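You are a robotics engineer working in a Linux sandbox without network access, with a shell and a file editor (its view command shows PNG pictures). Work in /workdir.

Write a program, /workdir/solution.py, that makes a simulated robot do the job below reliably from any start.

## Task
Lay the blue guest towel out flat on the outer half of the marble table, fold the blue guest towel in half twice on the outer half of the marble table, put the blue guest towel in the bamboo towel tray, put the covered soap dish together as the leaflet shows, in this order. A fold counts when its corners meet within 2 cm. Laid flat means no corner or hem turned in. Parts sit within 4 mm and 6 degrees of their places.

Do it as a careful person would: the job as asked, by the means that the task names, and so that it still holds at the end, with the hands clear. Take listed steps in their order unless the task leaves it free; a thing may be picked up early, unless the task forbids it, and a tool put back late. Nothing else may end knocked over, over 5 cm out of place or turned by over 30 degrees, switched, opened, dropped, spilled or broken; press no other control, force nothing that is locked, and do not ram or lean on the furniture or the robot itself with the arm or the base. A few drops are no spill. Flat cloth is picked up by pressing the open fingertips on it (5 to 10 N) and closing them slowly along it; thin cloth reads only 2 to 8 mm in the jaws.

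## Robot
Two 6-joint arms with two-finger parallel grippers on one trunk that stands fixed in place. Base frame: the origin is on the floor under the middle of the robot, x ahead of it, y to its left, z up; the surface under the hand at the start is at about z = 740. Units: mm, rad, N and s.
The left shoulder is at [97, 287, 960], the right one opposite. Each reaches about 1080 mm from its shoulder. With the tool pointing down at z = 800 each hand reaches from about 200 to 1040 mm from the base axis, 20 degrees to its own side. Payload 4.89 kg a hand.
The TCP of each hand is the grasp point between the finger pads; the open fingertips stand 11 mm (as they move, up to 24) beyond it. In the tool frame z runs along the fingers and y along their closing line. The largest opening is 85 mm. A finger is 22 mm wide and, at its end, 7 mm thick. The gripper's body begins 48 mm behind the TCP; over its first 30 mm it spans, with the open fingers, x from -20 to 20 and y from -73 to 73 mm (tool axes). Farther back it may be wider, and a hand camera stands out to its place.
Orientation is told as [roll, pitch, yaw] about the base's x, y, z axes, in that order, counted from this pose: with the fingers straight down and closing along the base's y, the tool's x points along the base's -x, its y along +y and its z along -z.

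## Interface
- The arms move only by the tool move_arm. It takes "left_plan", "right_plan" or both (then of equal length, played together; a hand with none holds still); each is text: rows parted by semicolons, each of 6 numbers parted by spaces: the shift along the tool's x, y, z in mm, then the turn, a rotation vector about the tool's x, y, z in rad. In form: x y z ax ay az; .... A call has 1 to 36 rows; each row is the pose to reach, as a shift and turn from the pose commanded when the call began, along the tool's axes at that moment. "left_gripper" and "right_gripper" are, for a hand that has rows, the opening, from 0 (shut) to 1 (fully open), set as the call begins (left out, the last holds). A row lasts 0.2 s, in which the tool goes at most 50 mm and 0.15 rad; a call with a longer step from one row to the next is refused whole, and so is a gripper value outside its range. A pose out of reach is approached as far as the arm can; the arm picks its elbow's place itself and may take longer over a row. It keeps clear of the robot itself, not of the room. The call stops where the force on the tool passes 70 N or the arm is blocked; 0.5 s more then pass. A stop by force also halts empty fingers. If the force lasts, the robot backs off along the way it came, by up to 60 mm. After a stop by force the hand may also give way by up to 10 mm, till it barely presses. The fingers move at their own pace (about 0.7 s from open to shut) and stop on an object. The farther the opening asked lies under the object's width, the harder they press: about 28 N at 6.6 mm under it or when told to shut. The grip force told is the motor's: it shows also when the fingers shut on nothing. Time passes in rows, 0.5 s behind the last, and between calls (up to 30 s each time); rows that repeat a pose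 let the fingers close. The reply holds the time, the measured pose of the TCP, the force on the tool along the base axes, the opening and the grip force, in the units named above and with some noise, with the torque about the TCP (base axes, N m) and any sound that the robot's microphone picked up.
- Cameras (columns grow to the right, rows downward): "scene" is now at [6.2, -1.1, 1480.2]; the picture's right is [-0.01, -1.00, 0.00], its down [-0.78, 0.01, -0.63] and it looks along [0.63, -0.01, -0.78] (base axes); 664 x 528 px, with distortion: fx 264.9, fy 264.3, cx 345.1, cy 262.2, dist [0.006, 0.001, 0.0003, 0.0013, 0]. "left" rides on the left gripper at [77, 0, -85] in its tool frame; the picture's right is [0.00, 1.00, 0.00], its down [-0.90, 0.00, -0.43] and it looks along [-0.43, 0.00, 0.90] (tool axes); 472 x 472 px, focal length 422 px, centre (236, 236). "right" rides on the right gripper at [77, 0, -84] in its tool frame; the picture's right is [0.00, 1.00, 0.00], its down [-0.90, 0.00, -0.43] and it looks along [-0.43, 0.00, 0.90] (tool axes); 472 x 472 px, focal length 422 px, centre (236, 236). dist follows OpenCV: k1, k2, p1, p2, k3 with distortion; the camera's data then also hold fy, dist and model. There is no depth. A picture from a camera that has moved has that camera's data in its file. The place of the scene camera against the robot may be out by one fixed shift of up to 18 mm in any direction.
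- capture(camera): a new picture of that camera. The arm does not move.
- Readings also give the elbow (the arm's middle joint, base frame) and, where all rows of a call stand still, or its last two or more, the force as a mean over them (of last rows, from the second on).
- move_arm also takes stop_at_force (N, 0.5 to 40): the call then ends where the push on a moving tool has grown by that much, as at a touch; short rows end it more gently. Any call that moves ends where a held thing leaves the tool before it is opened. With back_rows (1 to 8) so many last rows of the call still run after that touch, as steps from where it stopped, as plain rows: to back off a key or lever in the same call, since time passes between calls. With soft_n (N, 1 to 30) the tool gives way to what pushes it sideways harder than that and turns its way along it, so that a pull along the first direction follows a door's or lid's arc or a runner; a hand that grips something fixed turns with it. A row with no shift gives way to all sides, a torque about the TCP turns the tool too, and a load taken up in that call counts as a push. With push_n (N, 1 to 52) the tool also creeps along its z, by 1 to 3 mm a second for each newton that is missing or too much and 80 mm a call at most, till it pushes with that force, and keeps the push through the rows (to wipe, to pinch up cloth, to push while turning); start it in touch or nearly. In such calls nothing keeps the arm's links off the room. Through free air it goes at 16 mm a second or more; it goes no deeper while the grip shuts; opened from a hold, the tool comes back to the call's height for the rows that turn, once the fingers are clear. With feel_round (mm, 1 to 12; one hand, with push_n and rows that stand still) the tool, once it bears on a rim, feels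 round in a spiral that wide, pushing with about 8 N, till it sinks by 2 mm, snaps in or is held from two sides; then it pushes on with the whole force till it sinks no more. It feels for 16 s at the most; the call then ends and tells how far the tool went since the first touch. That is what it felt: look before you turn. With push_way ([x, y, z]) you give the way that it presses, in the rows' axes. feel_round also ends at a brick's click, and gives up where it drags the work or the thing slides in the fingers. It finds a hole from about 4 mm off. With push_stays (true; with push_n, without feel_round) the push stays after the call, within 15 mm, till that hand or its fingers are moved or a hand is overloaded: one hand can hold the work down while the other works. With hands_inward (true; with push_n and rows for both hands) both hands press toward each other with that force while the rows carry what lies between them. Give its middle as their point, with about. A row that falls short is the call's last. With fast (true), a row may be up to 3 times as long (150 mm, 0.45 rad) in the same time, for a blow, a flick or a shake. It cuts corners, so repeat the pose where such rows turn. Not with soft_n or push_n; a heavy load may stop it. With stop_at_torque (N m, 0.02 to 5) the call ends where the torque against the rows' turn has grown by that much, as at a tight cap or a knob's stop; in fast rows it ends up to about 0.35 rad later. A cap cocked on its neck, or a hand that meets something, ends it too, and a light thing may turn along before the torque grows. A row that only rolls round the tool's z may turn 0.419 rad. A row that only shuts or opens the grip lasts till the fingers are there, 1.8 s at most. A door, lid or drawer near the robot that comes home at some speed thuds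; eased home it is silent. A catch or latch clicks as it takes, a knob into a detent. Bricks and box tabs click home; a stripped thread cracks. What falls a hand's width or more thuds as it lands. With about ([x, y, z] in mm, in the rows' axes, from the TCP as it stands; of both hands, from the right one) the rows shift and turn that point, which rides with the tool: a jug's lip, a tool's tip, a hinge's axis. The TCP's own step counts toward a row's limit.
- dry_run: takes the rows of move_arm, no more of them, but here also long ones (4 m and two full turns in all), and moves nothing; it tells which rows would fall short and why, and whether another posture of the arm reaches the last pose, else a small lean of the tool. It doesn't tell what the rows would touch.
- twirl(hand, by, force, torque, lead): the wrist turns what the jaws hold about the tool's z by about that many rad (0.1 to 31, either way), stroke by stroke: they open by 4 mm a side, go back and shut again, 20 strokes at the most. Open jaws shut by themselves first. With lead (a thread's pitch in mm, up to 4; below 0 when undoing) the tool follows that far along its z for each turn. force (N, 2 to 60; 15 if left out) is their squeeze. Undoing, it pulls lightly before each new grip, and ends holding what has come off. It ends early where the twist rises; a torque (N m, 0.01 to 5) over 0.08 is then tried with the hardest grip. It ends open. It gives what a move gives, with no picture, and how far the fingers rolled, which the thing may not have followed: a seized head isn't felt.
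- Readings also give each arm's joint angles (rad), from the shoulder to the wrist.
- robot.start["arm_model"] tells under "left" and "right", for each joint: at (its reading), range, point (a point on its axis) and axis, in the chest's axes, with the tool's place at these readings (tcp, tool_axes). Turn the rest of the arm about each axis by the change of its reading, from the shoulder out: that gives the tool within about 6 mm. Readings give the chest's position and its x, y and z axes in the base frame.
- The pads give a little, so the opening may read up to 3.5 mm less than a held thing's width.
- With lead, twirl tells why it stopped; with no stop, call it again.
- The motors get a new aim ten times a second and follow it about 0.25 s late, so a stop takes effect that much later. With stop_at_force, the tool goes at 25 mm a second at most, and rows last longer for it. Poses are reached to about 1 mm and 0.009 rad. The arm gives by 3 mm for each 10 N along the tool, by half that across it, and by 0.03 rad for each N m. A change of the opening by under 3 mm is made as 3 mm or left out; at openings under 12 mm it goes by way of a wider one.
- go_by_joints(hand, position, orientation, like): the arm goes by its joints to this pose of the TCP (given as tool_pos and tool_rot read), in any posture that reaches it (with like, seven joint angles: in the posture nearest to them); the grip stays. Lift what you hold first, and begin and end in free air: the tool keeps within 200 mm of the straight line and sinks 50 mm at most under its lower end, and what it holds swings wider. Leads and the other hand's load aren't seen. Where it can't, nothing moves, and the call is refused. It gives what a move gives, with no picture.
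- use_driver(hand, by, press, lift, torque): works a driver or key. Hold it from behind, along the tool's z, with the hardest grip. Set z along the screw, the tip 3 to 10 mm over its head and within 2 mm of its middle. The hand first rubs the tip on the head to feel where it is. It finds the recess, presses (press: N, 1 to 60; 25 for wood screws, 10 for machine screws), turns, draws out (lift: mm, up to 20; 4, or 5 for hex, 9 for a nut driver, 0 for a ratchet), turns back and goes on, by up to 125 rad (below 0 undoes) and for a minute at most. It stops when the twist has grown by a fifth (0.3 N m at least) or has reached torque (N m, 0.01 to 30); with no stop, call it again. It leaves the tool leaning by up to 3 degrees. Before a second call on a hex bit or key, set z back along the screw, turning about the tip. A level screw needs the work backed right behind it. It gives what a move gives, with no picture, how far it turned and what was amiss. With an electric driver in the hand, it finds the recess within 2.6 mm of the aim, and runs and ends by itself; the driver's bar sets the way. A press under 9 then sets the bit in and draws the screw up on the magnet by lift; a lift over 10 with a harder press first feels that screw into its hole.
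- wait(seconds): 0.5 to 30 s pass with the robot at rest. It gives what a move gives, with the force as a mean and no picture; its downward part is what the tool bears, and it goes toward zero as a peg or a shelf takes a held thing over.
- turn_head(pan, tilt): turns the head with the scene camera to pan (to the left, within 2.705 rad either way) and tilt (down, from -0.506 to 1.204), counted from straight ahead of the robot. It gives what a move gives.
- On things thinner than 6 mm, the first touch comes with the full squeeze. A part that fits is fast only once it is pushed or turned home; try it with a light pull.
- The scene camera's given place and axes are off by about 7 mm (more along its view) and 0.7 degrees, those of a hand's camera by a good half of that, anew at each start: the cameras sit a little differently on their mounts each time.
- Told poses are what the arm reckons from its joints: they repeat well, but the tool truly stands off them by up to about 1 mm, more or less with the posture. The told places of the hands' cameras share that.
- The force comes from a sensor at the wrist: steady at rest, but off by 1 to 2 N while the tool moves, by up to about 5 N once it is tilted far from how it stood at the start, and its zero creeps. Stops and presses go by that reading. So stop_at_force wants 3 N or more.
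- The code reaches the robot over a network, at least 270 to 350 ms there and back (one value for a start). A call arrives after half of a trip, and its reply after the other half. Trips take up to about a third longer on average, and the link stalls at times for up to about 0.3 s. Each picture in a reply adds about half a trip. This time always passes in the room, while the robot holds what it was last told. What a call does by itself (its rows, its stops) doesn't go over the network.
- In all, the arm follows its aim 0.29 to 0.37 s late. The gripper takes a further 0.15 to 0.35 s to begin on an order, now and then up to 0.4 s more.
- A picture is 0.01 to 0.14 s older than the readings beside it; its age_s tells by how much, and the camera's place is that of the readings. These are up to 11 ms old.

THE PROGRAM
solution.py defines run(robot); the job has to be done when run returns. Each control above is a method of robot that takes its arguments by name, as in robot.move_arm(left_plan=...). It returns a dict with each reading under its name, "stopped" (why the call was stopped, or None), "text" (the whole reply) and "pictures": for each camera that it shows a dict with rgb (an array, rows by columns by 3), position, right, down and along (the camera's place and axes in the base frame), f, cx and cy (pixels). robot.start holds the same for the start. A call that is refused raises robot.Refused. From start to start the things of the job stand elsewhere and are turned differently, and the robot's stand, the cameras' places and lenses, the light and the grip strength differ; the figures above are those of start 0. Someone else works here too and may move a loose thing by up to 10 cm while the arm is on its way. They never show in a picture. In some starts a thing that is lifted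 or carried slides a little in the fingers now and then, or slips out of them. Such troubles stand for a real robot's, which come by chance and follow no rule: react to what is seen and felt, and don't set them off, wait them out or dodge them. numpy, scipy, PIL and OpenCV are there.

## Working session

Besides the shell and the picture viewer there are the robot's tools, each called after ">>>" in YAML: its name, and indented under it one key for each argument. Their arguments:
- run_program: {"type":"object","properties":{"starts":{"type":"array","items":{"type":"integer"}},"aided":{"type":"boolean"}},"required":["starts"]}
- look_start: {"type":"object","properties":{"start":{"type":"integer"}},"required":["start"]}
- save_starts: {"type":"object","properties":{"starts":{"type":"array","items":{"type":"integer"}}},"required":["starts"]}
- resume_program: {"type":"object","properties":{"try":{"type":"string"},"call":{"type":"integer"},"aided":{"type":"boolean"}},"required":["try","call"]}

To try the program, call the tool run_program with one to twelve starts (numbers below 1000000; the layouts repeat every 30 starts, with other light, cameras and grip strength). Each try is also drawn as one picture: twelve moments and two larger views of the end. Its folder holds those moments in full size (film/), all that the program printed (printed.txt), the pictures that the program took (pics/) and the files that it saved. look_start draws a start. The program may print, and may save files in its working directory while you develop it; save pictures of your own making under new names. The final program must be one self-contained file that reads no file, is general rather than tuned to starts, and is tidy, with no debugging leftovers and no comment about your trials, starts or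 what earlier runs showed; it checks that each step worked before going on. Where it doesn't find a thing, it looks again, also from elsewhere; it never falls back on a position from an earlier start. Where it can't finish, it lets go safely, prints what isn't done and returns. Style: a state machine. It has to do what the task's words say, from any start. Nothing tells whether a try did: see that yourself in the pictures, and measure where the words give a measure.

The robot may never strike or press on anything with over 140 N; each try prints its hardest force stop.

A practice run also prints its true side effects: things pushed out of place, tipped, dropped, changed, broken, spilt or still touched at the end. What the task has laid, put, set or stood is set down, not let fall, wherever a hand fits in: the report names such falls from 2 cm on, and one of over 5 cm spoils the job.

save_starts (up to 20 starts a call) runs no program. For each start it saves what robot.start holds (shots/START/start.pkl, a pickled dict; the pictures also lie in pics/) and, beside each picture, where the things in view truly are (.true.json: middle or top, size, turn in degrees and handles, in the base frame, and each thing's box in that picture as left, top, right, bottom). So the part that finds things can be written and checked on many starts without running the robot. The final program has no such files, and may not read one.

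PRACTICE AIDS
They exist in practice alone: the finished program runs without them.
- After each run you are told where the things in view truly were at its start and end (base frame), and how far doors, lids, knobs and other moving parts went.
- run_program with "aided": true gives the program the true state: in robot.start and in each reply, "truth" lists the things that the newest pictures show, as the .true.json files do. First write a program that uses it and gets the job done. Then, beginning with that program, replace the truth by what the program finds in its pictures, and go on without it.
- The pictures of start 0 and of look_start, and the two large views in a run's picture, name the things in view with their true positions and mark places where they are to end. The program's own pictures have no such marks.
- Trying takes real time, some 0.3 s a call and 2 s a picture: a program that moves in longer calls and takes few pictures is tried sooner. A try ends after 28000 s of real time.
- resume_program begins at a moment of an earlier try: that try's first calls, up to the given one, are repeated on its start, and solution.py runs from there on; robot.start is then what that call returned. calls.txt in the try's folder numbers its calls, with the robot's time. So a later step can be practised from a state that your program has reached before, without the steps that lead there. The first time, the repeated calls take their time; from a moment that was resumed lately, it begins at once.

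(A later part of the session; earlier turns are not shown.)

View /workdir/dev/a.png

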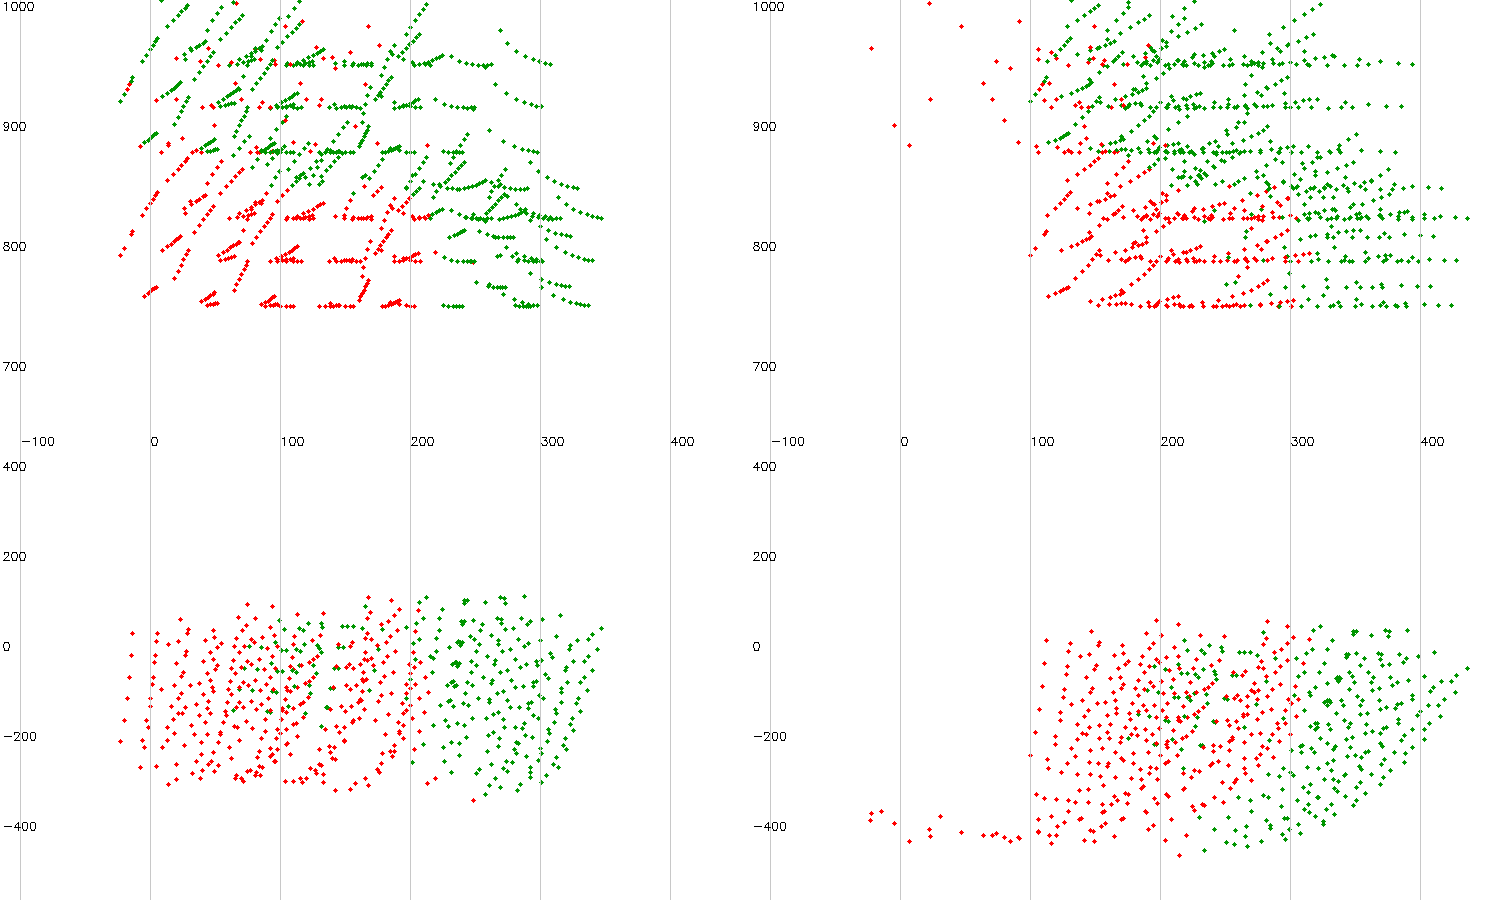

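```bash
cd /workdir && wc -l src/*.py dev/*.py && cat src/a_geometry.py src/b_pictures.py
```

```text
   120 src/a_geometry.py
   285 src/b_pictures.py
   105 src/c_things.py
   139 src/d_towel.py
   209 src/e_arms.py
   746 src/f_job.py
    82 dev/base0.py
    78 dev/base1.py
   176 dev/base2.py
    29 dev/cam.py
    56 dev/carry.py
   158 dev/exp3.py
   187 dev/exp4.py
   236 dev/exp5.py
    62 dev/fing.py
    16 dev/fing2.py
    18 dev/fing3.py
    40 dev/fing4.py
    84 dev/hook.py
     4 dev/ids.py
    35 dev/kin.py
    25 dev/lib.py
    37 dev/mock.py
    84 dev/mock2.py
    19 dev/mont.py
    13 dev/reg1.py
    12 dev/show.py
    10 dev/t1.py
    13 dev/t10.py
    11 dev/t11.py
    16 dev/t12.py
    10 dev/t13.py
    14 dev/t14.py
     9 dev/t15.py
    16 dev/t16.py
    20 dev/t2.py
    38 dev/t3.py
    17 dev/t4.py
    21 dev/t5.py
    12 dev/t6.py
    18 dev/t7.py
    15 dev/t8.py
    18 dev/t9.py
    13 dev/v1.py
    12 dev/v2.py
     9 dev/x1.py
   106 dev/x2.py
    15 dev/x3.py
    14 dev/x4.py
    12 dev/x5.py
    27 dev/x6.py
  3521 total
"""Lay out, fold and stow the guest towel, then put the covered soap dish together.

The job runs as a state machine (class Job). Every state looks first, acts, and
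leaves it to a fresh look to decide what comes next. All seeing is done with the
two hand cameras, whose mounts are calibrated on the outline of the open fingers.
Lengths are in mm, angles in rad, forces in N, places in the base frame.
"""
from collections import namedtuple

import cv2
import numpy as np
from scipy.ndimage import map_coordinates
from scipy.spatial.transform import Rotation

HANDS = ('left', 'right')
AHEAD, LEFT, UP = np.eye(3)
TABLE_Z = 740.0

Pose = namedtuple('Pose', 'place axes')


class Trouble(Exception):
    """The job cannot be carried on."""


# ---------------------------------------------------------------- geometry

def unit(vector):
    vector = np.asarray(vector, float)
    return vector / max(np.linalg.norm(vector), 1e-9)


def distance(a, b):
    return float(np.linalg.norm(np.asarray(a) - b))


def at(point, z):
    """The point moved to the height z."""
    return np.array([point[0], point[1], z], float)


def wrap(angle, period=2 * np.pi):
    return (angle + period / 2) % period - period / 2


def turn(vector):
    return Rotation.from_rotvec(vector).as_matrix()


def turn_between(a, b):
    """Rotation vector, in the axes a, that leads from a to b."""
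    return Rotation.from_matrix(a.T @ b).as_rotvec()


def heading(vector):
    return float(np.arctan2(vector[1], vector[0]))


def tilt_of(pose):
    return float(np.arccos(np.clip(pose.axes[2, 2], -1, 1)))


def level(point, yaw=0.0):
    """Pose of a thing that stands upright."""
    return Pose(np.asarray(point, float), turn(yaw * UP))


def shifted(pose, shift):
    return Pose(pose.place + shift, pose.axes)


def to_base(pose, points):
    return pose.place + np.asarray(points, float) @ pose.axes.T


def to_own(pose, points):
    return (np.asarray(points, float) - pose.place) @ pose.axes


def compose(outer, inner):
    return Pose(to_base(outer, inner.place), outer.axes @ inner.axes)


def inverse(pose):
    return Pose(-pose.place @ pose.axes, pose.axes.T)


def overlap(first, second, margin):
    """Whether two convex bodies, seen from above, come closer than about the margin."""
    angles = np.linspace(0, 2 * np.pi, 24, endpoint=False)
    ways = np.array([np.cos(angles), np.sin(angles)])
    return bool(((first[:, :2] @ ways).min(0) - (second[:, :2] @ ways).max(0)).max() < margin)


def downward(yaw=0.0, pitch=0.0, roll=0.0):
    """Axes of a tool that points down, turned as the robot tells orientations."""
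    return Rotation.from_euler('xyz', [roll, pitch, yaw]).as_matrix() @ np.diag([-1.0, 1.0, -1.0])


def fingertip(opening):
    """How far the fingertips stand beyond the TCP."""
    return float(np.interp(opening, [0, 30, 50, 60, 70, 85], [24, 23.5, 21, 19, 16, 11]))


def prism(length, width, radius, bottom, top, shift=(0, 0)):
    """Vertices of an upright prism with rounded corners."""
    angles = np.radians(np.arange(7.5, 360, 15))
    ring = np.c_[np.cos(angles), np.sin(angles)]
    ring = np.sign(ring) * [length / 2 - radius, width / 2 - radius] + radius * ring + shift
    return np.vstack([np.c_[ring, np.full(len(ring), z)] for z in (bottom, top)])


def rounded_block(length, width, radius, bottom, top, bevel):
    """Vertices of a prism whose upper and lower edges are rounded as well."""
    layers = []
    for angle in (0, np.pi / 6, np.pi / 3, np.pi / 2):
        inset, rise = bevel * (1 - np.cos(angle)), bevel * (1 - np.sin(angle))
        layers.append(prism(length - 2 * inset, width - 2 * inset, max(radius - inset, 0.1),
                            bottom + rise, top - rise))
    return np.vstack(layers)


# ---------------------------------------------------------------- pictures

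CAMERA = Pose(np.array([77.0, 0.0, -84.8]),
              turn(np.radians(-25.5) * LEFT) @ np.array([[0.0, -1, 0], [1, 0, 0], [0, 0, 1]]))
EXACT_MOUNT = Pose(np.zeros(3), np.eye(3))

Calibration = namedtuple('Calibration', 'mount gains share')
UNCALIBRATED = Calibration(EXACT_MOUNT, np.ones(3), 0.0)


def brightness(rgb):
    return rgb.mean(-1)


def darkness(rgb):
    return -rgb.mean(-1)


def blueness(rgb):
    red, green, blue = np.moveaxis(rgb, -1, 0)
    return 200 * (0.5 * (green + blue) - red) / (brightness(rgb) + 40)


def lilacness(rgb):
    red, green, blue = np.moveaxis(rgb, -1, 0)
    return 200 * np.maximum(np.minimum(0.5 * (red + blue), 1.25 * red) - green, 0) / (brightness(rgb) + 40)


def woodiness(rgb):
    red, _, blue = np.moveaxis(rgb, -1, 0)
    return 200 * np.maximum(red - blue, 0) / (brightness(rgb) + 40)


class View:
    """A hand camera's picture, with its colours and the camera's place corrected."""

    def __init__(self, picture, calibration=UNCALIBRATED, opening=85.0):
        axes = np.array([picture[key] for key in ('right', 'down', 'along')], float).T
        told = Pose(np.array(picture['position'], float), Rotation.from_matrix(axes).as_matrix())
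        self.tool = compose(told, inverse(CAMERA))
        self.camera = compose(told, calibration.mount)
        self.focal = picture['f']
        self.centre = np.array([picture['cx'], picture['cy']]) - 0.5
        balanced = np.minimum(picture['rgb'] * calibration.gains, 255).astype(np.float32)
        self.rgb = cv2.GaussianBlur(balanced, (0, 0), 0.7)
        self.channels = {}
        self.free = np.zeros(self.rgb.shape[:2], np.uint8)
        self.free[2:-2, 2:-2] = 1
        for side in (-1, 1):
            self.hide(self.tool, prism(25, 10, 1, -48, fingertip(opening) + 1.5, (0, side * (opening / 2 + 3.2))))
            self.hide(self.tool, prism(26, 30, 1, -48, fingertip(opening) - 10, (0, side * (opening / 2 + 18))))

    def hide(self, pose, vertices):
        """Mark the pixels that a convex body covers as not to be used."""
        pixels = np.rint(self.project(to_base(pose, vertices))).astype(np.int32)
        cv2.fillConvexPoly(self.free, cv2.convexHull(pixels), 0)

    def project(self, points):
        own = to_own(self.camera, points)
        return self.centre + self.focal * own[..., :2] / np.maximum(own[..., 2:], 1.0)

    def locate(self, pixels, z):
        """Where the rays through the pixels meet the height z."""
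        pixels = (np.asarray(pixels, float) - self.centre) / self.focal
        rays = np.concatenate([pixels, np.ones_like(pixels[..., :1])], -1) @ self.camera.axes.T
        return self.camera.place + rays * (z - self.camera.place[2]) / rays[..., 2:]

    def sees(self, pixels):
        return map_coordinates(self.free, np.moveaxis(pixels[..., ::-1], -1, 0), order=0) > 0

    def sample(self, channel, pixels):
        if channel not in self.channels:
            self.channels[channel] = channel(self.rgb)
        return map_coordinates(self.channels[channel], np.moveaxis(pixels[..., ::-1], -1, 0),
                               order=1, mode='nearest')

    def find_edges(self, channel, pixels, normals, reach, either_way=False):
        """Offsets along the normals to where the channel drops most, and the size of that drop."""
        steps = np.arange(-reach - 1.5, reach + 1.6, 0.5)
        profile = self.sample(channel, pixels[:, None] + normals[:, None] * steps[:, None])
        drop, steps = profile[:, :-4] - profile[:, 4:], steps[2:-2]
        if either_way:
            drop = abs(drop)
        best = 1 + (drop * np.exp(-0.5 * (steps / reach) ** 2))[:, 1:-1].argmax(1)
        before, peak, after = (drop[np.arange(len(drop)), best + k] for k in (-1, 0, 1))
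        shift = np.clip((before - after) / np.minimum(2 * (before - 2 * peak + after), -1e-6), -1, 1)
        return steps[best] + 0.5 * shift, peak


class Chart:
    """The pictures of a level plane, put together as seen from straight above."""

    def __init__(self, views, middle, size, z, cell=2.0):
        self.cell = cell
        self.corner = at(np.asarray(middle[:2]) - np.asarray(size) / 2, z)
        counts = (np.asarray(size) / cell).astype(int) + 1
        self.points = self.place(np.moveaxis(np.indices(counts), 0, -1))
        self.rgb = np.zeros(self.points.shape, np.float32)
        nearest = np.full(counts, np.inf)
        for view in views:
            pixels = view.project(self.points).astype(np.float32)
            away = np.linalg.norm(self.points - view.camera.place, axis=-1)
            use = (cv2.remap(view.free, pixels, None, cv2.INTER_NEAREST) > 0) & (away < nearest)
            self.rgb[use] = cv2.remap(view.rgb, pixels, None, cv2.INTER_LINEAR)[use]
            nearest[use] = away[use]
        self.seen = np.isfinite(nearest)

    def place(self, cells):
        cells = np.asarray(cells, float) * self.cell
        return self.corner + np.concatenate([cells, np.zeros_like(cells[..., :1])], -1)

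    def read(self, layer, points):
        cells = (np.asarray(points)[..., :2] - self.corner[:2]) / self.cell
        return map_coordinates(layer.astype(np.float32), np.moveaxis(cells, -1, 0), order=1)

    def blobs(self, mask, least, most=np.inf, bridge=0.0, speck=4.0):
        """Masks of the connected patches with an area in the given range, largest first."""
        mask = (mask & self.seen).astype(np.uint8)
        for operation, span in ((cv2.MORPH_OPEN, speck), (cv2.MORPH_CLOSE, bridge)):
            width = 2 * int(span / self.cell / 2) + 1
            mask = cv2.morphologyEx(mask, operation, cv2.getStructuringElement(cv2.MORPH_ELLIPSE, (width, width)))
        _, labels, stats, _ = cv2.connectedComponentsWithStats(mask)
        areas = stats[:, cv2.CC_STAT_AREA] * self.cell ** 2
        return [labels == k for k in np.argsort(-areas) if k and least <= areas[k] <= most]

    def rectangles(self, channel, size, contrast, count=1, yaws=np.radians(np.arange(0, 180, 7.5))):
        """Poses of the rectangles of this size whose four sides stand out best in a channel."""
        inner = cv2.erode(self.seen.astype(np.uint8), np.ones((5, 5)))
        slopes = [slope * inner for slope in np.gradient(cv2.GaussianBlur(channel(self.rgb), (0, 0), 1.0))]
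        slopes = [cv2.GaussianBlur(slope / (np.hypot(*slopes) + contrast / 4), (0, 0), 0.8) for slope in slopes]
        rows, columns = self.seen.shape
        border = int(max(size[:2]) / self.cell)
        slopes = np.pad(np.array(slopes, np.float32), ((0, 0), (border, border), (border, border)))
        best, best_yaw = np.zeros((rows, columns), np.float32), np.zeros((rows, columns))
        for yaw in yaws:
            axes, sides = turn(yaw * UP)[:2, :2].T, []
            for axis in (0, 1):
                outward = np.tensordot(axes[axis].astype(np.float32), slopes, 1)
                line = np.outer(np.linspace(-0.38, 0.38, 10), axes[1 - axis] * size[1 - axis])
                for sign in (-1, 1):
                    cells = border + np.rint((line + sign * axes[axis] * size[axis] / 2) / self.cell).astype(int)
                    sides.append(-sign / len(line) * sum(outward[i:i + rows, j:j + columns] for i, j in cells))
            score = 0.6 * np.mean(sides, 0) + 0.4 * np.min(sides, 0)
            best_yaw[score > best] = yaw
            best = np.maximum(best, score)
        found = []
        while len(found) < count and best.max() > 0.15:
            cell = np.unravel_index(best.argmax(), best.shape)
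            found.append(level(self.points[cell], best_yaw[cell]))
            best[np.linalg.norm(self.points - self.points[cell], axis=-1) < 0.8 * size[1]] = 0
        return found

    def box(self, mask):
        """Pose, length and width of the smallest rectangle round a patch."""
        middle, sides, angle = cv2.minAreaRect(self.points[mask][:, :2].astype(np.float32))
        yaw = np.radians(angle + (90 if sides[1] > sides[0] else 0))
        return level(at(middle, self.corner[2]), yaw), max(sides), min(sides)


def settle(pose, start, slack, pivot, terms, scale):
    """Robust least squares step that brings a body's points onto edges found in pictures.

    Each term holds a function from the pose to pixels, the edge pixels, their normals and
    weights. slack is how far the pose is expected to lie from start, along and about its own axes.
    """
    def moved(step):
        axes = pose.axes @ turn(step[3:])
        return Pose(to_base(pose, pivot + step[:3]) - axes @ pivot, axes)

    def misses(trial):
        return np.concatenate([((draw(trial) - edges) * normals).sum(1) for draw, edges, normals, _ in terms])

    weights = np.concatenate([term[3] for term in terms])
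    stiffness = 1 / np.square(slack)
    now = misses(pose)
    slopes = np.array([(misses(moved(step)) - now) / step.sum() for step in np.diag([0.1] * 3 + [0.001] * 3)]).T
    drift = np.r_[to_own(start, to_base(pose, pivot)) - pivot, turn_between(start.axes, pose.axes)]
    step = np.zeros(6)
    for _ in range(6):
        trusted = slopes.T * weights / (1 + ((now + slopes @ step) / scale) ** 2)
        step = -np.linalg.solve(trusted @ slopes + np.diag(stiffness), trusted @ now + stiffness * drift)
    return moved(step), abs(now + slopes @ step)


def finger_outline():
    """Points on the outline of the open fingers and a point inside for each, in the camera's axes."""
    points, ahead, inside = [], [], []
    for side in (-1, 1):
        for start, end, count in (((10.2, 44.1, 8.85), (10.2, 47.4, 8.85), 8),
                                  ((4, 42.6, 11.36), (-5, 42.6, 11.36), 12),
                                  ((-11, 42.6, 3), (-11, 42.6, -18), 24),
                                  ((11, 48.95, 4), (11, 48.95, 1), 5)):
            line = np.linspace(start, end, count) * [1, side, 1]
            points.append(line)
            ahead.append(line + unit(line[-1] - line[0]))
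            inside.append(np.tile([0, 46 * side, -5], (count, 1)))
    return [to_own(CAMERA, np.vstack(group)) for group in (points, ahead, inside)]


def calibrate(picture):
    """A hand camera's mount error and white balance, both taken from its open grey fingers."""
    view = View(picture)
    points, ahead, inside = finger_outline()

    def draw(mount, own=points):
        own = to_own(mount, own)
        return view.centre + view.focal * own[..., :2] / own[..., 2:]

    pixels = draw(EXACT_MOUNT)
    normals = (draw(EXACT_MOUNT, ahead) - pixels)[:, ::-1] * [1, -1]
    normals *= np.sign(((pixels - draw(EXACT_MOUNT, inside)) * normals).sum(1))[:, None]
    normals /= np.linalg.norm(normals, axis=1)[:, None]

    shifts = np.mgrid[-7:7.1:0.5, -7:7.1:0.5, -14:14.1:1.0].reshape(3, -1).T
    trials = draw(EXACT_MOUNT, points[::3] - shifts[:, None])
    within, without = (view.sample(brightness, trials + side * 2 * normals[::3]) for side in (-1, 1))
    score = np.clip(np.log((without + 20) / (within + 20)), -0.5, 0.8).sum(1)
    mount = Pose(shifts[score.argmax()], np.eye(3))
    for reach in (4, 3, 2):
        pixels = draw(mount)
        offsets, strength = view.find_edges(darkness, pixels, normals, reach)
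        usable = (strength > 10) & (pixels < len(view.rgb) - 3).all(1) & (pixels > 2).all(1)
        term = (draw, pixels + normals * offsets[:, None], normals, 4.0 * usable)
        mount, miss = settle(mount, EXACT_MOUNT, [2.1, 2.1, 4.5, 0.005, 0.005, 0.005], np.zeros(3), [term], reach / 4)
    pads = to_own(CAMERA, [(x, y, z) for x in range(-6, 7) for y in (-42.6, 42.6) for z in range(-15, 4)])
    columns, rows = np.clip(np.rint(draw(mount, pads)).astype(int), 0, len(view.rgb) - 1).T
    grey = np.median(view.rgb[rows, columns], 0) + 1
    return Calibration(mount, grey.max() / grey, float(np.mean(usable & (miss < 0.4))))


class Shape:
    """A rigid thing, as convex pieces that each stand out in one colour channel."""

    def __init__(self, size, *pieces):
        self.size = np.array(size, float)
        self.pieces = pieces
        self.vertices = np.vstack([piece[0] for piece in pieces])
        self.block = prism(*size[:2], 4, 0, size[2])

    def middle(self, pose):
        return to_base(pose, self.size * UP / 2)

    def outline(self, view, pose, spacing=3.0):
        """For each piece: points of its outline in the thing's axes, their pixels and outward normals."""
        for vertices, channel, contrast in self.pieces:
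            pixels = view.project(to_base(pose, vertices))
            ring = cv2.convexHull(pixels.astype(np.float32), returnPoints=False)[:, 0]
            ring = np.r_[ring, ring[0]]
            sides = np.diff(pixels[ring], axis=0)
            lengths = np.linalg.norm(sides, axis=1) + 1e-9
            run = np.r_[0, np.cumsum(lengths)]
            stations = np.linspace(0, run[-1], int(np.clip(run[-1] / spacing, 12, 200)), endpoint=False)
            side = np.searchsorted(run, stations, 'right') - 1
            points = np.array([np.interp(stations, run, column) for column in vertices[ring].T]).T
            normals = sides[side, ::-1] * [1, -1] / lengths[side, None]
            yield points, view.project(to_base(pose, points)), normals, channel, contrast

    def fit(self, views, start, slack, reaches=(6, 4, 2, 1.5)):
        """The pose near start that fits the pictures best, and the share of the outline found there.

        The outline is sought within each of the reaches (mm) in turn.
        """
        pose = start
        for reach in reaches:
            terms, sharp, owners, visible = [], [], [], []
            for index, view in enumerate(views):
                zoom = view.focal / distance(view.camera.place, pose.place)
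                for points, pixels, normals, channel, contrast in self.outline(view, pose):
                    offsets, strength = view.find_edges(channel, pixels, normals, max(reach * zoom, 2.0), contrast < 0)
                    edges = pixels + normals * offsets[:, None]
                    seen = view.sees(edges + 2 * normals) & view.sees(edges - 2 * normals)
                    weights = seen * np.clip(strength / abs(contrast) - 0.5, 0, 1)
                    terms.append((lambda trial, view=view, points=points: view.project(to_base(trial, points)),
                                  edges, normals, weights))
                    sharp.append(weights > 0.3)
                    visible.append(seen)
                    owners.append(np.full(len(points), index))
            pose, miss = settle(pose, start, slack, self.size * UP / 2, terms, max(reach * zoom / 3, 0.8))
        found = np.concatenate(sharp) & (miss < 1.5)
        owners, visible = np.concatenate(owners), np.concatenate(visible)
        shares = [found[owners == k].sum() / max(visible[owners == k].sum(), 0.4 * np.sum(owners == k))
                  for k in range(len(views))]
        return pose, float(min(shares))
```

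```bash
cd /workdir && cat src/c_things.py src/d_towel.py
```

```text
# ---------------------------------------------------------------- rigid things

BOARD_TOP = TABLE_Z + 8
TRAY_FLOOR = TABLE_Z + 6

STANDING = (10, 10, 0.1, 0.001, 0.001, 0.1)
LYING = (10, 10, 5, 0.15, 0.15, 0.2)

TRAY = Shape((300, 220, 26), (prism(300, 220, 15, 0, 26), woodiness, 15))
BOARD = Shape((340, 190, 8), (prism(340, 190, 12, 0, 8), darkness, 8))
DISH = Shape((130, 86, 20), (np.vstack([prism(130.2, 86, 14, 0, 5.7), prism(111, 67, 7, 6, 19.5)]), brightness, 8))
GRID = Shape((100, 56, 22), *[(prism(99.6, 8.1, 0.5, 14.5, 22, (0, side)), woodiness, 15)
                              for side in (-24, -8, 8, 24)])
SOAP = Shape((46, 34, 22), (rounded_block(46, 34, 5.8, 0, 22, 4.6), lilacness, 15))
KNOB = Shape((22, 22, 78), (rounded_block(22, 22, 11, 68, 78, 2), blueness, 25))
COVER = Shape((123, 79, 78), KNOB.pieces[0], (rounded_block(122.7, 79.6, 13.4, 0, 53.5, 4.8), brightness, -5))


def find_front_edge(views):
    """x of the table's front edge, where the picture turns from dark floor to bright marble."""
    middle = np.mean([view.tool.place for view in views], 0)
    chart = Chart(views, middle, (900, 900), TABLE_Z)
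    light = np.log(brightness(chart.rgb) + 20)
    rise = np.where(chart.seen[4:] & chart.seen[:-4], np.clip(light[4:] - light[:-4], -0.8, 0.8), 0)
    score = cv2.GaussianBlur(rise.sum(1) * chart.cell, (1, 5), 0).ravel()
    if score.max() < 120:
        return None
    return float(chart.points[np.argmax(score > 0.6 * score.max()) + 4, 0, 0])


def sight_front_edge(view, front, y_from, y_to):
    """x of the table's front edge along a stretch of it, from a close picture taken over the table."""
    points = np.linspace((front, y_from, TABLE_Z), (front, y_to, TABLE_Z), 30)
    pixels = view.project(points)
    outward = unit(view.project(points[0] - AHEAD) - pixels[0])
    offsets, strength = view.find_edges(brightness, pixels, np.tile(outward, (len(pixels), 1)), 10)
    edge = view.locate(pixels + np.outer(offsets, outward), TABLE_Z)[view.sees(pixels) & (strength > 15), 0]
    return float(np.median(edge)) if len(edge) > 10 else front


def table_chart(views, front, middle_y, width, z, cell=2.0):
    """Chart of the table's outer half, leaving out the floor that shows before its edge."""
    chart = Chart(views, (front + 200, middle_y), (460, width), z, cell)
    camera = views[0].camera.place
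    hidden_by_edge = camera[0] + (front - camera[0]) * (camera[2] - z) / (camera[2] - TABLE_Z)
    chart.seen &= chart.points[..., 0] > hidden_by_edge + 3
    return chart


def find_tray(views, front):
    chart = table_chart(views, front, views[0].tool.place[1], 1100, TABLE_Z + 22, 4.0)
    for guess in chart.rectangles(woodiness, TRAY.size, 40, 2, np.radians(np.arange(50, 131, 4))):
        start = Pose(at(guess.place, TABLE_Z), guess.axes)
        pose, share = TRAY.fit(views, start, STANDING, (15, 8, 4, 2))
        if share > 0.6:
            return pose
    return None


def find_board(views, front):
    chart = table_chart(views, front, views[0].tool.place[1], 900, BOARD_TOP, 3.0)
    for guess in chart.rectangles(darkness, BOARD.size, 20, 3, np.radians(np.arange(-20, 21, 2.5))):
        start = Pose(at(guess.place, TABLE_Z), guess.axes)
        pose, share = BOARD.fit(views, start, STANDING, (8, 4, 2))
        if share > 0.35:
            return pose
    return None


def best_fit(fits):
    return max(fits, key=lambda fit: fit[1])


def fit_any_yaw(shape, views, start):
    trials = [Pose(start.place, turn(yaw * UP) @ start.axes) for yaw in np.radians(np.arange(0, 180, 10))]
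    return best_fit(shape.fit(views, trial, LYING, (7, 4, 2)) for trial in trials)


def fit_any_way_up(shape, views, middle):
    trials = [Pose(middle - axes @ (shape.size * UP / 2), axes) for axes in Rotation.random(90, 0).as_matrix()]
    pose, share = best_fit(shape.fit(views, trial, (15, 15, 15, 0.4, 0.4, 0.4), (14, 8, 4, 2)) for trial in trials)
    return (pose if pose.axes[2, 2] > 0 else compose(pose, Pose(shape.size * UP, turn(np.pi * AHEAD)))), share


def spot(shape, view, front, board):
    """Rough poses of the things of one shape on and about the board, the clearest first."""
    mark, channel, height, contrast, count = {
        DISH: (DISH, brightness, 5, 15, 3), GRID: (GRID, woodiness, 16, 40, 1),
        SOAP: (SOAP, lilacness, 14, 25, 2), COVER: (KNOB, blueness, 72, 40, 1)}[shape]
    chart = table_chart([view], front, board.place[1], 640, BOARD_TOP + height)
    fits = []
    for guess in chart.rectangles(channel, mark.size, contrast, 4):
        start = Pose(at(guess.place, BOARD_TOP), guess.axes)
        pose, share = mark.fit([view], start, (10, 10, 2, 0.03, 0.03, 0.2))
        if share > 0.5:
            fits.append(fit_any_yaw(shape, [view], pose) if shape is COVER else (pose, share))
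    found = [pose for pose, share in sorted(fits, key=lambda fit: -fit[1]) if share > 0.4]
    if shape is SOAP:
        for pose in found:
            chart.seen &= (abs(to_own(pose, chart.points)[..., :2]) > SOAP.size[:2] / 2 + 4).any(-1)
        patches = chart.blobs(lilacness(chart.rgb) > 16, 250, 5000, speck=8)
        found += [shifted(chart.box(patch)[0], -height * UP) for patch in patches]
    return found[:count]


# ---------------------------------------------------------------- the towel

TOWEL_LENGTH, TOWEL_WIDTH = 448.0, 298.0
LAYER = 6.5

End = namedtuple('End', 'middle width')
Tip = namedtuple('Tip', 'place inward clutter')


class Cloth:
    """The towel's outline in a chart."""

    def __init__(self, chart, mask):
        self.chart = chart
        contour = max(cv2.findContours(mask.astype(np.uint8), cv2.RETR_EXTERNAL, cv2.CHAIN_APPROX_NONE)[0], key=len)
        self.mask = cv2.drawContours(np.zeros(mask.shape, np.uint8), [contour], -1, 1, cv2.FILLED) > 0
        cells = contour[:, 0, ::-1]
        in_view = cv2.erode(chart.seen.astype(np.uint8), np.ones((7, 7)), borderValue=0)[tuple(cells.T)] > 0
        self.whole = bool(in_view.all())
        self.outline = chart.place(cells[in_view])
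        self.middle = chart.points[self.mask].mean(0)
        self.area = self.mask.sum() * chart.cell ** 2
        self.box, self.length, self.width = chart.box(self.mask)

    def around(self, point, radius):
        """Share of the disc round a point that the cloth covers, and the way to that cloth's middle."""
        offsets = np.mgrid[-radius:radius:25j, -radius:radius:25j, 0:1].reshape(3, -1).T
        offsets = offsets[np.linalg.norm(offsets, axis=1) <= radius]
        covered = self.chart.read(self.mask, point + offsets)
        return covered.mean(), unit(covered @ offsets)

    def tips(self):
        """The points that stick out of the outline; a free, smooth corner has little clutter."""
        hull = cv2.convexHull(self.outline[:, :2].astype(np.float32), returnPoints=False)[:, 0]
        sharpness = [(self.around(point, 22)[0] + self.around(point, 45)[0], k) for k, point in
                     enumerate(self.outline[hull])]
        tips = []
        for score, k in sorted(sharpness):
            point = self.outline[hull[k]]
            if score < 0.8 and all(distance(point, tip.place) > 60 for tip in tips):
                crowding = np.mean([self.around(point, radius)[0] for radius in (45, 90)])
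                tips.append(Tip(point, self.around(point, 45)[1], crowding + self.wrinkles(point)))
        return tips

    def wrinkles(self, point):
        """How uneven the cloth's shading is near a point."""
        inner = cv2.erode(self.mask.astype(np.uint8), np.ones((7, 7))) > 0
        inner &= np.linalg.norm(self.chart.points - point, axis=-1) < 65
        slope = np.hypot(*np.gradient(np.log(brightness(self.chart.rgb) + 10), self.chart.cell))
        return float(min(4 * slope[inner].mean(), 0.12)) if inner.any() else 0.12

    def lengthwise(self):
        """The direction of the long side, pointing to the left."""
        return self.box.axes[:, 0] * np.sign(self.box.axes[1, 0] or 1)

    def end(self, outward):
        """The middle of the edge that faces outward and the cloth's width near it, or None if not in view."""
        across = np.cross(UP, outward)
        ahead, aside = self.outline @ outward, self.outline @ across
        depth = ahead.max() - ahead
        flanks = aside[(depth > 30) & (depth < 90)]
        if len(flanks) < 20 or np.ptp(flanks) < 80:
            return None
        split = (flanks.min() + flanks.max()) / 2
        low, high = np.median(flanks[flanks < split]), np.median(flanks[flanks > split])
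        edge = ahead[(depth < 60) & (abs(aside - (low + high) / 2) < 0.35 * (high - low))]
        if len(edge) < 20:
            return None
        return End(at(edge.mean() * outward + (low + high) / 2 * across, TABLE_Z), float(high - low))

    def corner(self, first, second, near):
        """Where the two straight edges next to a corner meet, and how much of its tip is missing.

        first and second are roughly the edges' outward normals; near is roughly the corner.
        """
        nearby = self.outline[np.linalg.norm((self.outline - near)[:, :2], axis=1) < 110]
        if len(nearby) < 20:
            return None, np.inf
        tip = nearby[np.argmax(nearby @ (first + second))]
        lines = []
        for normal, along in ((first, second), (second, first)):
            back, inset = (tip - nearby) @ along, (tip - nearby) @ normal
            edge = (back > 12) & (back < 70) & (inset < back)
            if edge.sum() < 8:
                return None, np.inf
            lines.append(np.polyfit(back[edge], inset[edge], 1))
        (slope_a, inset_a), (slope_b, inset_b) = lines
        insets = np.linalg.solve([[1, -slope_a], [-slope_b, 1]], [inset_a, inset_b])
        point = tip - insets[0] * first - insets[1] * second
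        return point, distance(point, tip) + 30 * abs(slope_a + slope_b)

    def corners(self):
        """The four corners in turn, the first two on one short side, and the worst flaw among them."""
        along, across = self.box.axes[:, 0], self.box.axes[:, 1]
        found = [self.corner(a * along, b * across, to_base(self.box, (a * self.length / 2, b * self.width / 2, 0)))
                 for a, b in ((1, 1), (1, -1), (-1, -1), (-1, 1))]
        return [point for point, _ in found], max(flaw for _, flaw in found)

    def lies_flat(self):
        corners, flaw = self.corners()
        if not self.whole or flaw > 20:
            return False
        sides = np.linalg.norm(corners - np.roll(corners, -1, 0), axis=1)
        return bool((sides > np.tile([TOWEL_WIDTH - 20, TOWEL_LENGTH - 28], 2)).all()
                    and self.area > 0.9 * TOWEL_LENGTH * TOWEL_WIDTH)


def find_cloth(views, middle, z, size=(560, 760), cell=1.5):
    chart = Chart(views, middle, size, z, cell)
    blue = blueness(chart.rgb)
    patches = chart.blobs(blue > 45, 4000, speck=3)
    if not patches:
        return None
    return Cloth(chart, chart.blobs(blue > 0.45 * np.median(blue[patches[0]]), 4000, speck=3)[0])


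def find_tips(views, middle):
    """Tips of the towel's outline; those that two cameras show are placed where their rays meet."""
    sightings = []
    for view in views:
        cloth = find_cloth([view], middle, TABLE_Z + LAYER)
        sightings += [(tip, view) for tip in (cloth.tips() if cloth else [])]
    tips = []
    for tip, view in sorted(sightings, key=lambda entry: distance(entry[0].place, entry[1].camera.place)):
        if any(distance(tip.place[:2], known.place[:2]) < 55 for known in tips):
            continue
        ray = view.camera.place - tip.place
        for twin, other in sightings:
            if other is not view and distance(twin.place, tip.place) < 55:
                rays = np.c_[ray, twin.place - other.camera.place]
                shares = np.linalg.lstsq(rays, twin.place - tip.place, rcond=None)[0]
                if distance(rays @ shares, twin.place - tip.place) < 10:
                    rise = np.clip(shares[0] * ray[2], 0, 40)
                    tip = Tip(tip.place + ray * rise / ray[2], tip.inward, (tip.clutter + twin.clutter) / 2)
                break
        tips.append(tip)
    return sorted(tips, key=lambda tip: tip.clutter)
```

```bash
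cd /workdir && cat src/e_arms.py
```

```text
# ---------------------------------------------------------------- the arms

OPEN = 85.0
SIDE = {'left': 1, 'right': -1}
PAN_AXIS = {'left': np.array([60.0, 420.0, 960.0]), 'right': np.array([60.0, -420.0, 960.0])}

Leg = namedtuple('Leg', 'poses step', defaults=[45.0])


class Interrupted(Exception):
    """A motion ended before its goal."""


def lean(axes, way, angle):
    """The tool's axes with the wrist leaned toward a level direction."""
    return turn(angle * np.cross(UP, way)) @ axes


def stretch(hand, pose):
    """How far the arm's first wrist joint is from the shoulder at this pose."""
    wrist = to_base(pose, -242 * UP)
    forward, aside = turn(arm_bearing(hand, wrist) * UP).T[:2]
    out = wrist - 100 * unit(np.cross(pose.axes[:, 2], aside)) - PAN_AXIS[hand]
    return np.hypot(out @ forward, out[2])


def aiming(hand, own, point, axes):
    """Pose that has a point of the tool at a point of the room, leaned toward the shoulder as the reach demands."""
    for angle in np.arange(0, 1.15, 0.02):
        leaned = lean(axes, unit(at(PAN_AXIS[hand] - point, 0)), angle)
        pose = Pose(point - leaned @ own, leaned)
        if stretch(hand, pose) < 790:
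            break
    return pose


def reaching(hand, tips, axes, opening=0.0):
    """Pose with the fingertips at a point."""
    return aiming(hand, fingertip(opening) * UP, tips, axes)


def viewpoint(hand, target, away, axes):
    """Pose whose camera has the target in the part of the picture that is clear of the fingers."""
    return aiming(hand, to_base(CAMERA, away * unit([0, -0.17, 1])), target, axes)


def arm_bearing(hand, place):
    """The yaw of the tool at this place when the wrist is in the middle of its range."""
    out = at(place - PAN_AXIS[hand], 0)
    return heading(out) + SIDE[hand] * np.arcsin(134.0 / max(distance(out, 0), 134.0))


def unwound_yaw(hand, pose):
    """The tool's yaw, counted so that it changes smoothly over the wrist's range."""
    bearing = arm_bearing(hand, pose.place)
    return bearing + wrap(heading(-pose.axes[:, 0]) - bearing)


def turning(hand, start, goal):
    """The spin about the vertical, the way round that the wrist's range allows, and the tilt from pose to pose."""
    spin = unwound_yaw(hand, goal) - unwound_yaw(hand, start)
    return spin, turn_between(turn(spin * UP) @ start.axes, goal.axes)


def between(hand, start, goal, share):
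    spin, tilt = turning(hand, start, goal)
    return Pose(start.place + share * (goal.place - start.place), turn(share * spin * UP) @ start.axes @ turn(share * tilt))


def closing_along(way, near):
    """Axes of a downward tool that closes along a level direction, with its yaw near the given one."""
    return downward(near + wrap(heading(way) - np.pi / 2 - near, np.pi))


class Arms:
    """Moves the hands by poses in the base frame and takes their cameras' pictures."""

    def __init__(self, robot):
        self.robot = robot
        self.readings = dict(robot.start)
        self.aim = {hand: self.tool(hand) for hand in HANDS}
        self.calibration = {hand: UNCALIBRATED for hand in HANDS}

    def tool(self, hand):
        roll, pitch, yaw = self.readings[hand + '_tool_rot']
        return Pose(np.array(self.readings[hand + '_tool_pos'], float), downward(yaw, pitch, roll))

    def opening(self, hand):
        return self.readings[hand + '_width']

    def fingertips(self, hand):
        return to_base(self.tool(hand), UP * fingertip(self.opening(hand)))

    def support(self, hand):
        """The force with which the hand bears on what is under it."""
        return self.readings[hand + '_ft_force'][2]

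    def look(self, hand):
        """A picture from the hand at rest. It also tells the tool's pose better than the readings do."""
        picture = self.robot.capture(camera=hand)['pictures'][hand]
        if self.opening(hand) > OPEN - 1 and self.calibration[hand].share < 0.95:
            self.calibration[hand] = max(self.calibration[hand], calibrate(picture), key=lambda found: found.share)
        view = View(picture, self.calibration[hand], self.opening(hand))
        self.aim[hand] = view.tool
        return view

    def look_from(self, poses):
        """Pictures from the given poses, with the fingers open."""
        self.move(Leg(poses), grip={hand: OPEN for hand in poses}, hold=1)
        for _ in range(2):
            if min(self.opening(hand) for hand in poses) < OPEN - 1:
                self.stay(poses, 2)
        return [self.look(hand) for hand in poses]

    def play(self, paths, grip=None, **options):
        """One call of the robot. Returns why it ended early, if it did."""
        for hand, path in paths.items():
            aim = self.aim[hand]
            rows = [np.r_[to_own(aim, pose.place), turn_between(aim.axes, pose.axes)] for pose in path]
            options[hand + '_plan'] = '; '.join(' '.join('%.4f' % value for value in row) for row in rows)
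        for hand, opening in (grip or {}).items():
            options[hand + '_gripper'] = opening / OPEN
        reply = self.robot.move_arm(**options)
        self.readings.update(reply)
        stop, pushing = reply['stopped'], 'push_n' in options
        for hand, path in paths.items():
            tool = self.tool(hand)
            if distance(tool.place, path[-1].place) > 10 or distance(turn_between(tool.axes, path[-1].axes), 0) > 0.1:
                stop = stop or (None if pushing else 'the %s hand fell short' % hand)
        for hand, path in paths.items():
            self.aim[hand] = self.tool(hand) if stop or pushing else path[-1]
        return stop

    def stay(self, hands, rows=1, opening=None, **options):
        grip = None if opening is None else {hand: opening for hand in hands}
        return self.play({hand: [self.aim[hand]] * rows for hand in hands}, grip, **options)

    def rows(self, legs):
        """The legs cut into rows short enough for the robot."""
        now = {hand: self.aim[hand] for leg in legs for hand in leg.poses}
        paths = {hand: [] for hand in now}
        for leg in legs:
            goal, count = {**now, **leg.poses}, 1
            for hand, start in now.items():
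                spin, tilt = turning(hand, start, goal[hand])
                need = max(distance(start.place, goal[hand].place) / leg.step, (abs(spin) + distance(tilt, 0)) / 0.145)
                count = max(count, int(np.ceil(need - 1e-3)))
            for hand, start in now.items():
                paths[hand] += [between(hand, start, goal[hand], row / count) for row in range(1, count + 1)]
            now = goal
        return paths

    def move(self, *legs, grip=None, hold=0):
        paths = {hand: path + path[-1:] * hold for hand, path in self.rows(legs).items()}
        for first in range(0, max(map(len, paths.values())), 36):
            stop = self.play({hand: path[first:first + 36] for hand, path in paths.items()}, grip)
            if stop:
                raise Interrupted(stop)

    def feel(self, leg, force):
        """Move till the force grows by so much. Returns whether it did."""
        stop = self.play({hand: path[:36] for hand, path in self.rows([leg]).items()}, stop_at_force=force)
        if stop and 'force' not in stop and 'push' not in stop:
            raise Interrupted(stop)
        return bool(stop)

    def rise(self, hands, z):
        """Lift the hands that are lower than z straight up to it."""
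        poses = {hand: shifted(self.aim[hand], UP * (z - self.aim[hand].place[2]))
                 for hand in hands if self.aim[hand].place[2] < z - 1}
        if poses:
            self.move(Leg(poses))

    def press(self, hands, force):
        """Let the hands sink till they bear on what is under them."""
        for _ in range(4):
            self.stay(hands, 3, push_n=force)
            if min(self.support(hand) for hand in hands) > 0.45 * force:
                break

    def pinch(self, poses, opening):
        """Press the open fingertips on cloth and shut them along it. Returns whether all hands hold some."""
        above = {hand: shifted(pose, 60 * UP) for hand, pose in poses.items()}
        self.move(Leg(above), Leg(poses, 30), grip={hand: opening for hand in poses})
        self.press(poses, 7)
        self.stay(poses, 2, opening=0, push_n=7)
        if min(self.opening(hand) for hand in poses) > 1.2:
            return True
        self.release(poses, opening)
        return False

    def release(self, hands, opening, back=45.0, aside=0.0):
        """Open the fingers and draw them back along their length."""
        self.stay(hands, opening=opening)
        self.move(Leg({hand: shifted(self.aim[hand], aside - back * self.aim[hand].axes[:, 2]) for hand in hands}, 15))


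def dragging(ends, axes, way, length, run, floor, last, step):
    """Legs that lay hanging cloth down: its hem is drawn along the floor for run, then the rest is paid out.

    ends and axes give each hand's last fingertip place and orientation, last its height over the floor.
    """
    stations = ((-run, length + 40, 45), (-run, length + 12, 30), (15 - run, length - 15, 15),
                (0.12 * length, length - 30, step), (0.44 * length, 0.68 * length, step),
                (0.72 * length, 0.33 * length, step), (length - 30, last + 16, step), (length, last, 12))
    return [Leg({hand: reaching(hand, at(end + way * (along - length), floor + max(height, last)), axes[hand])
                 for hand, end in ends.items()}, pace) for along, height, pace in stations]
```

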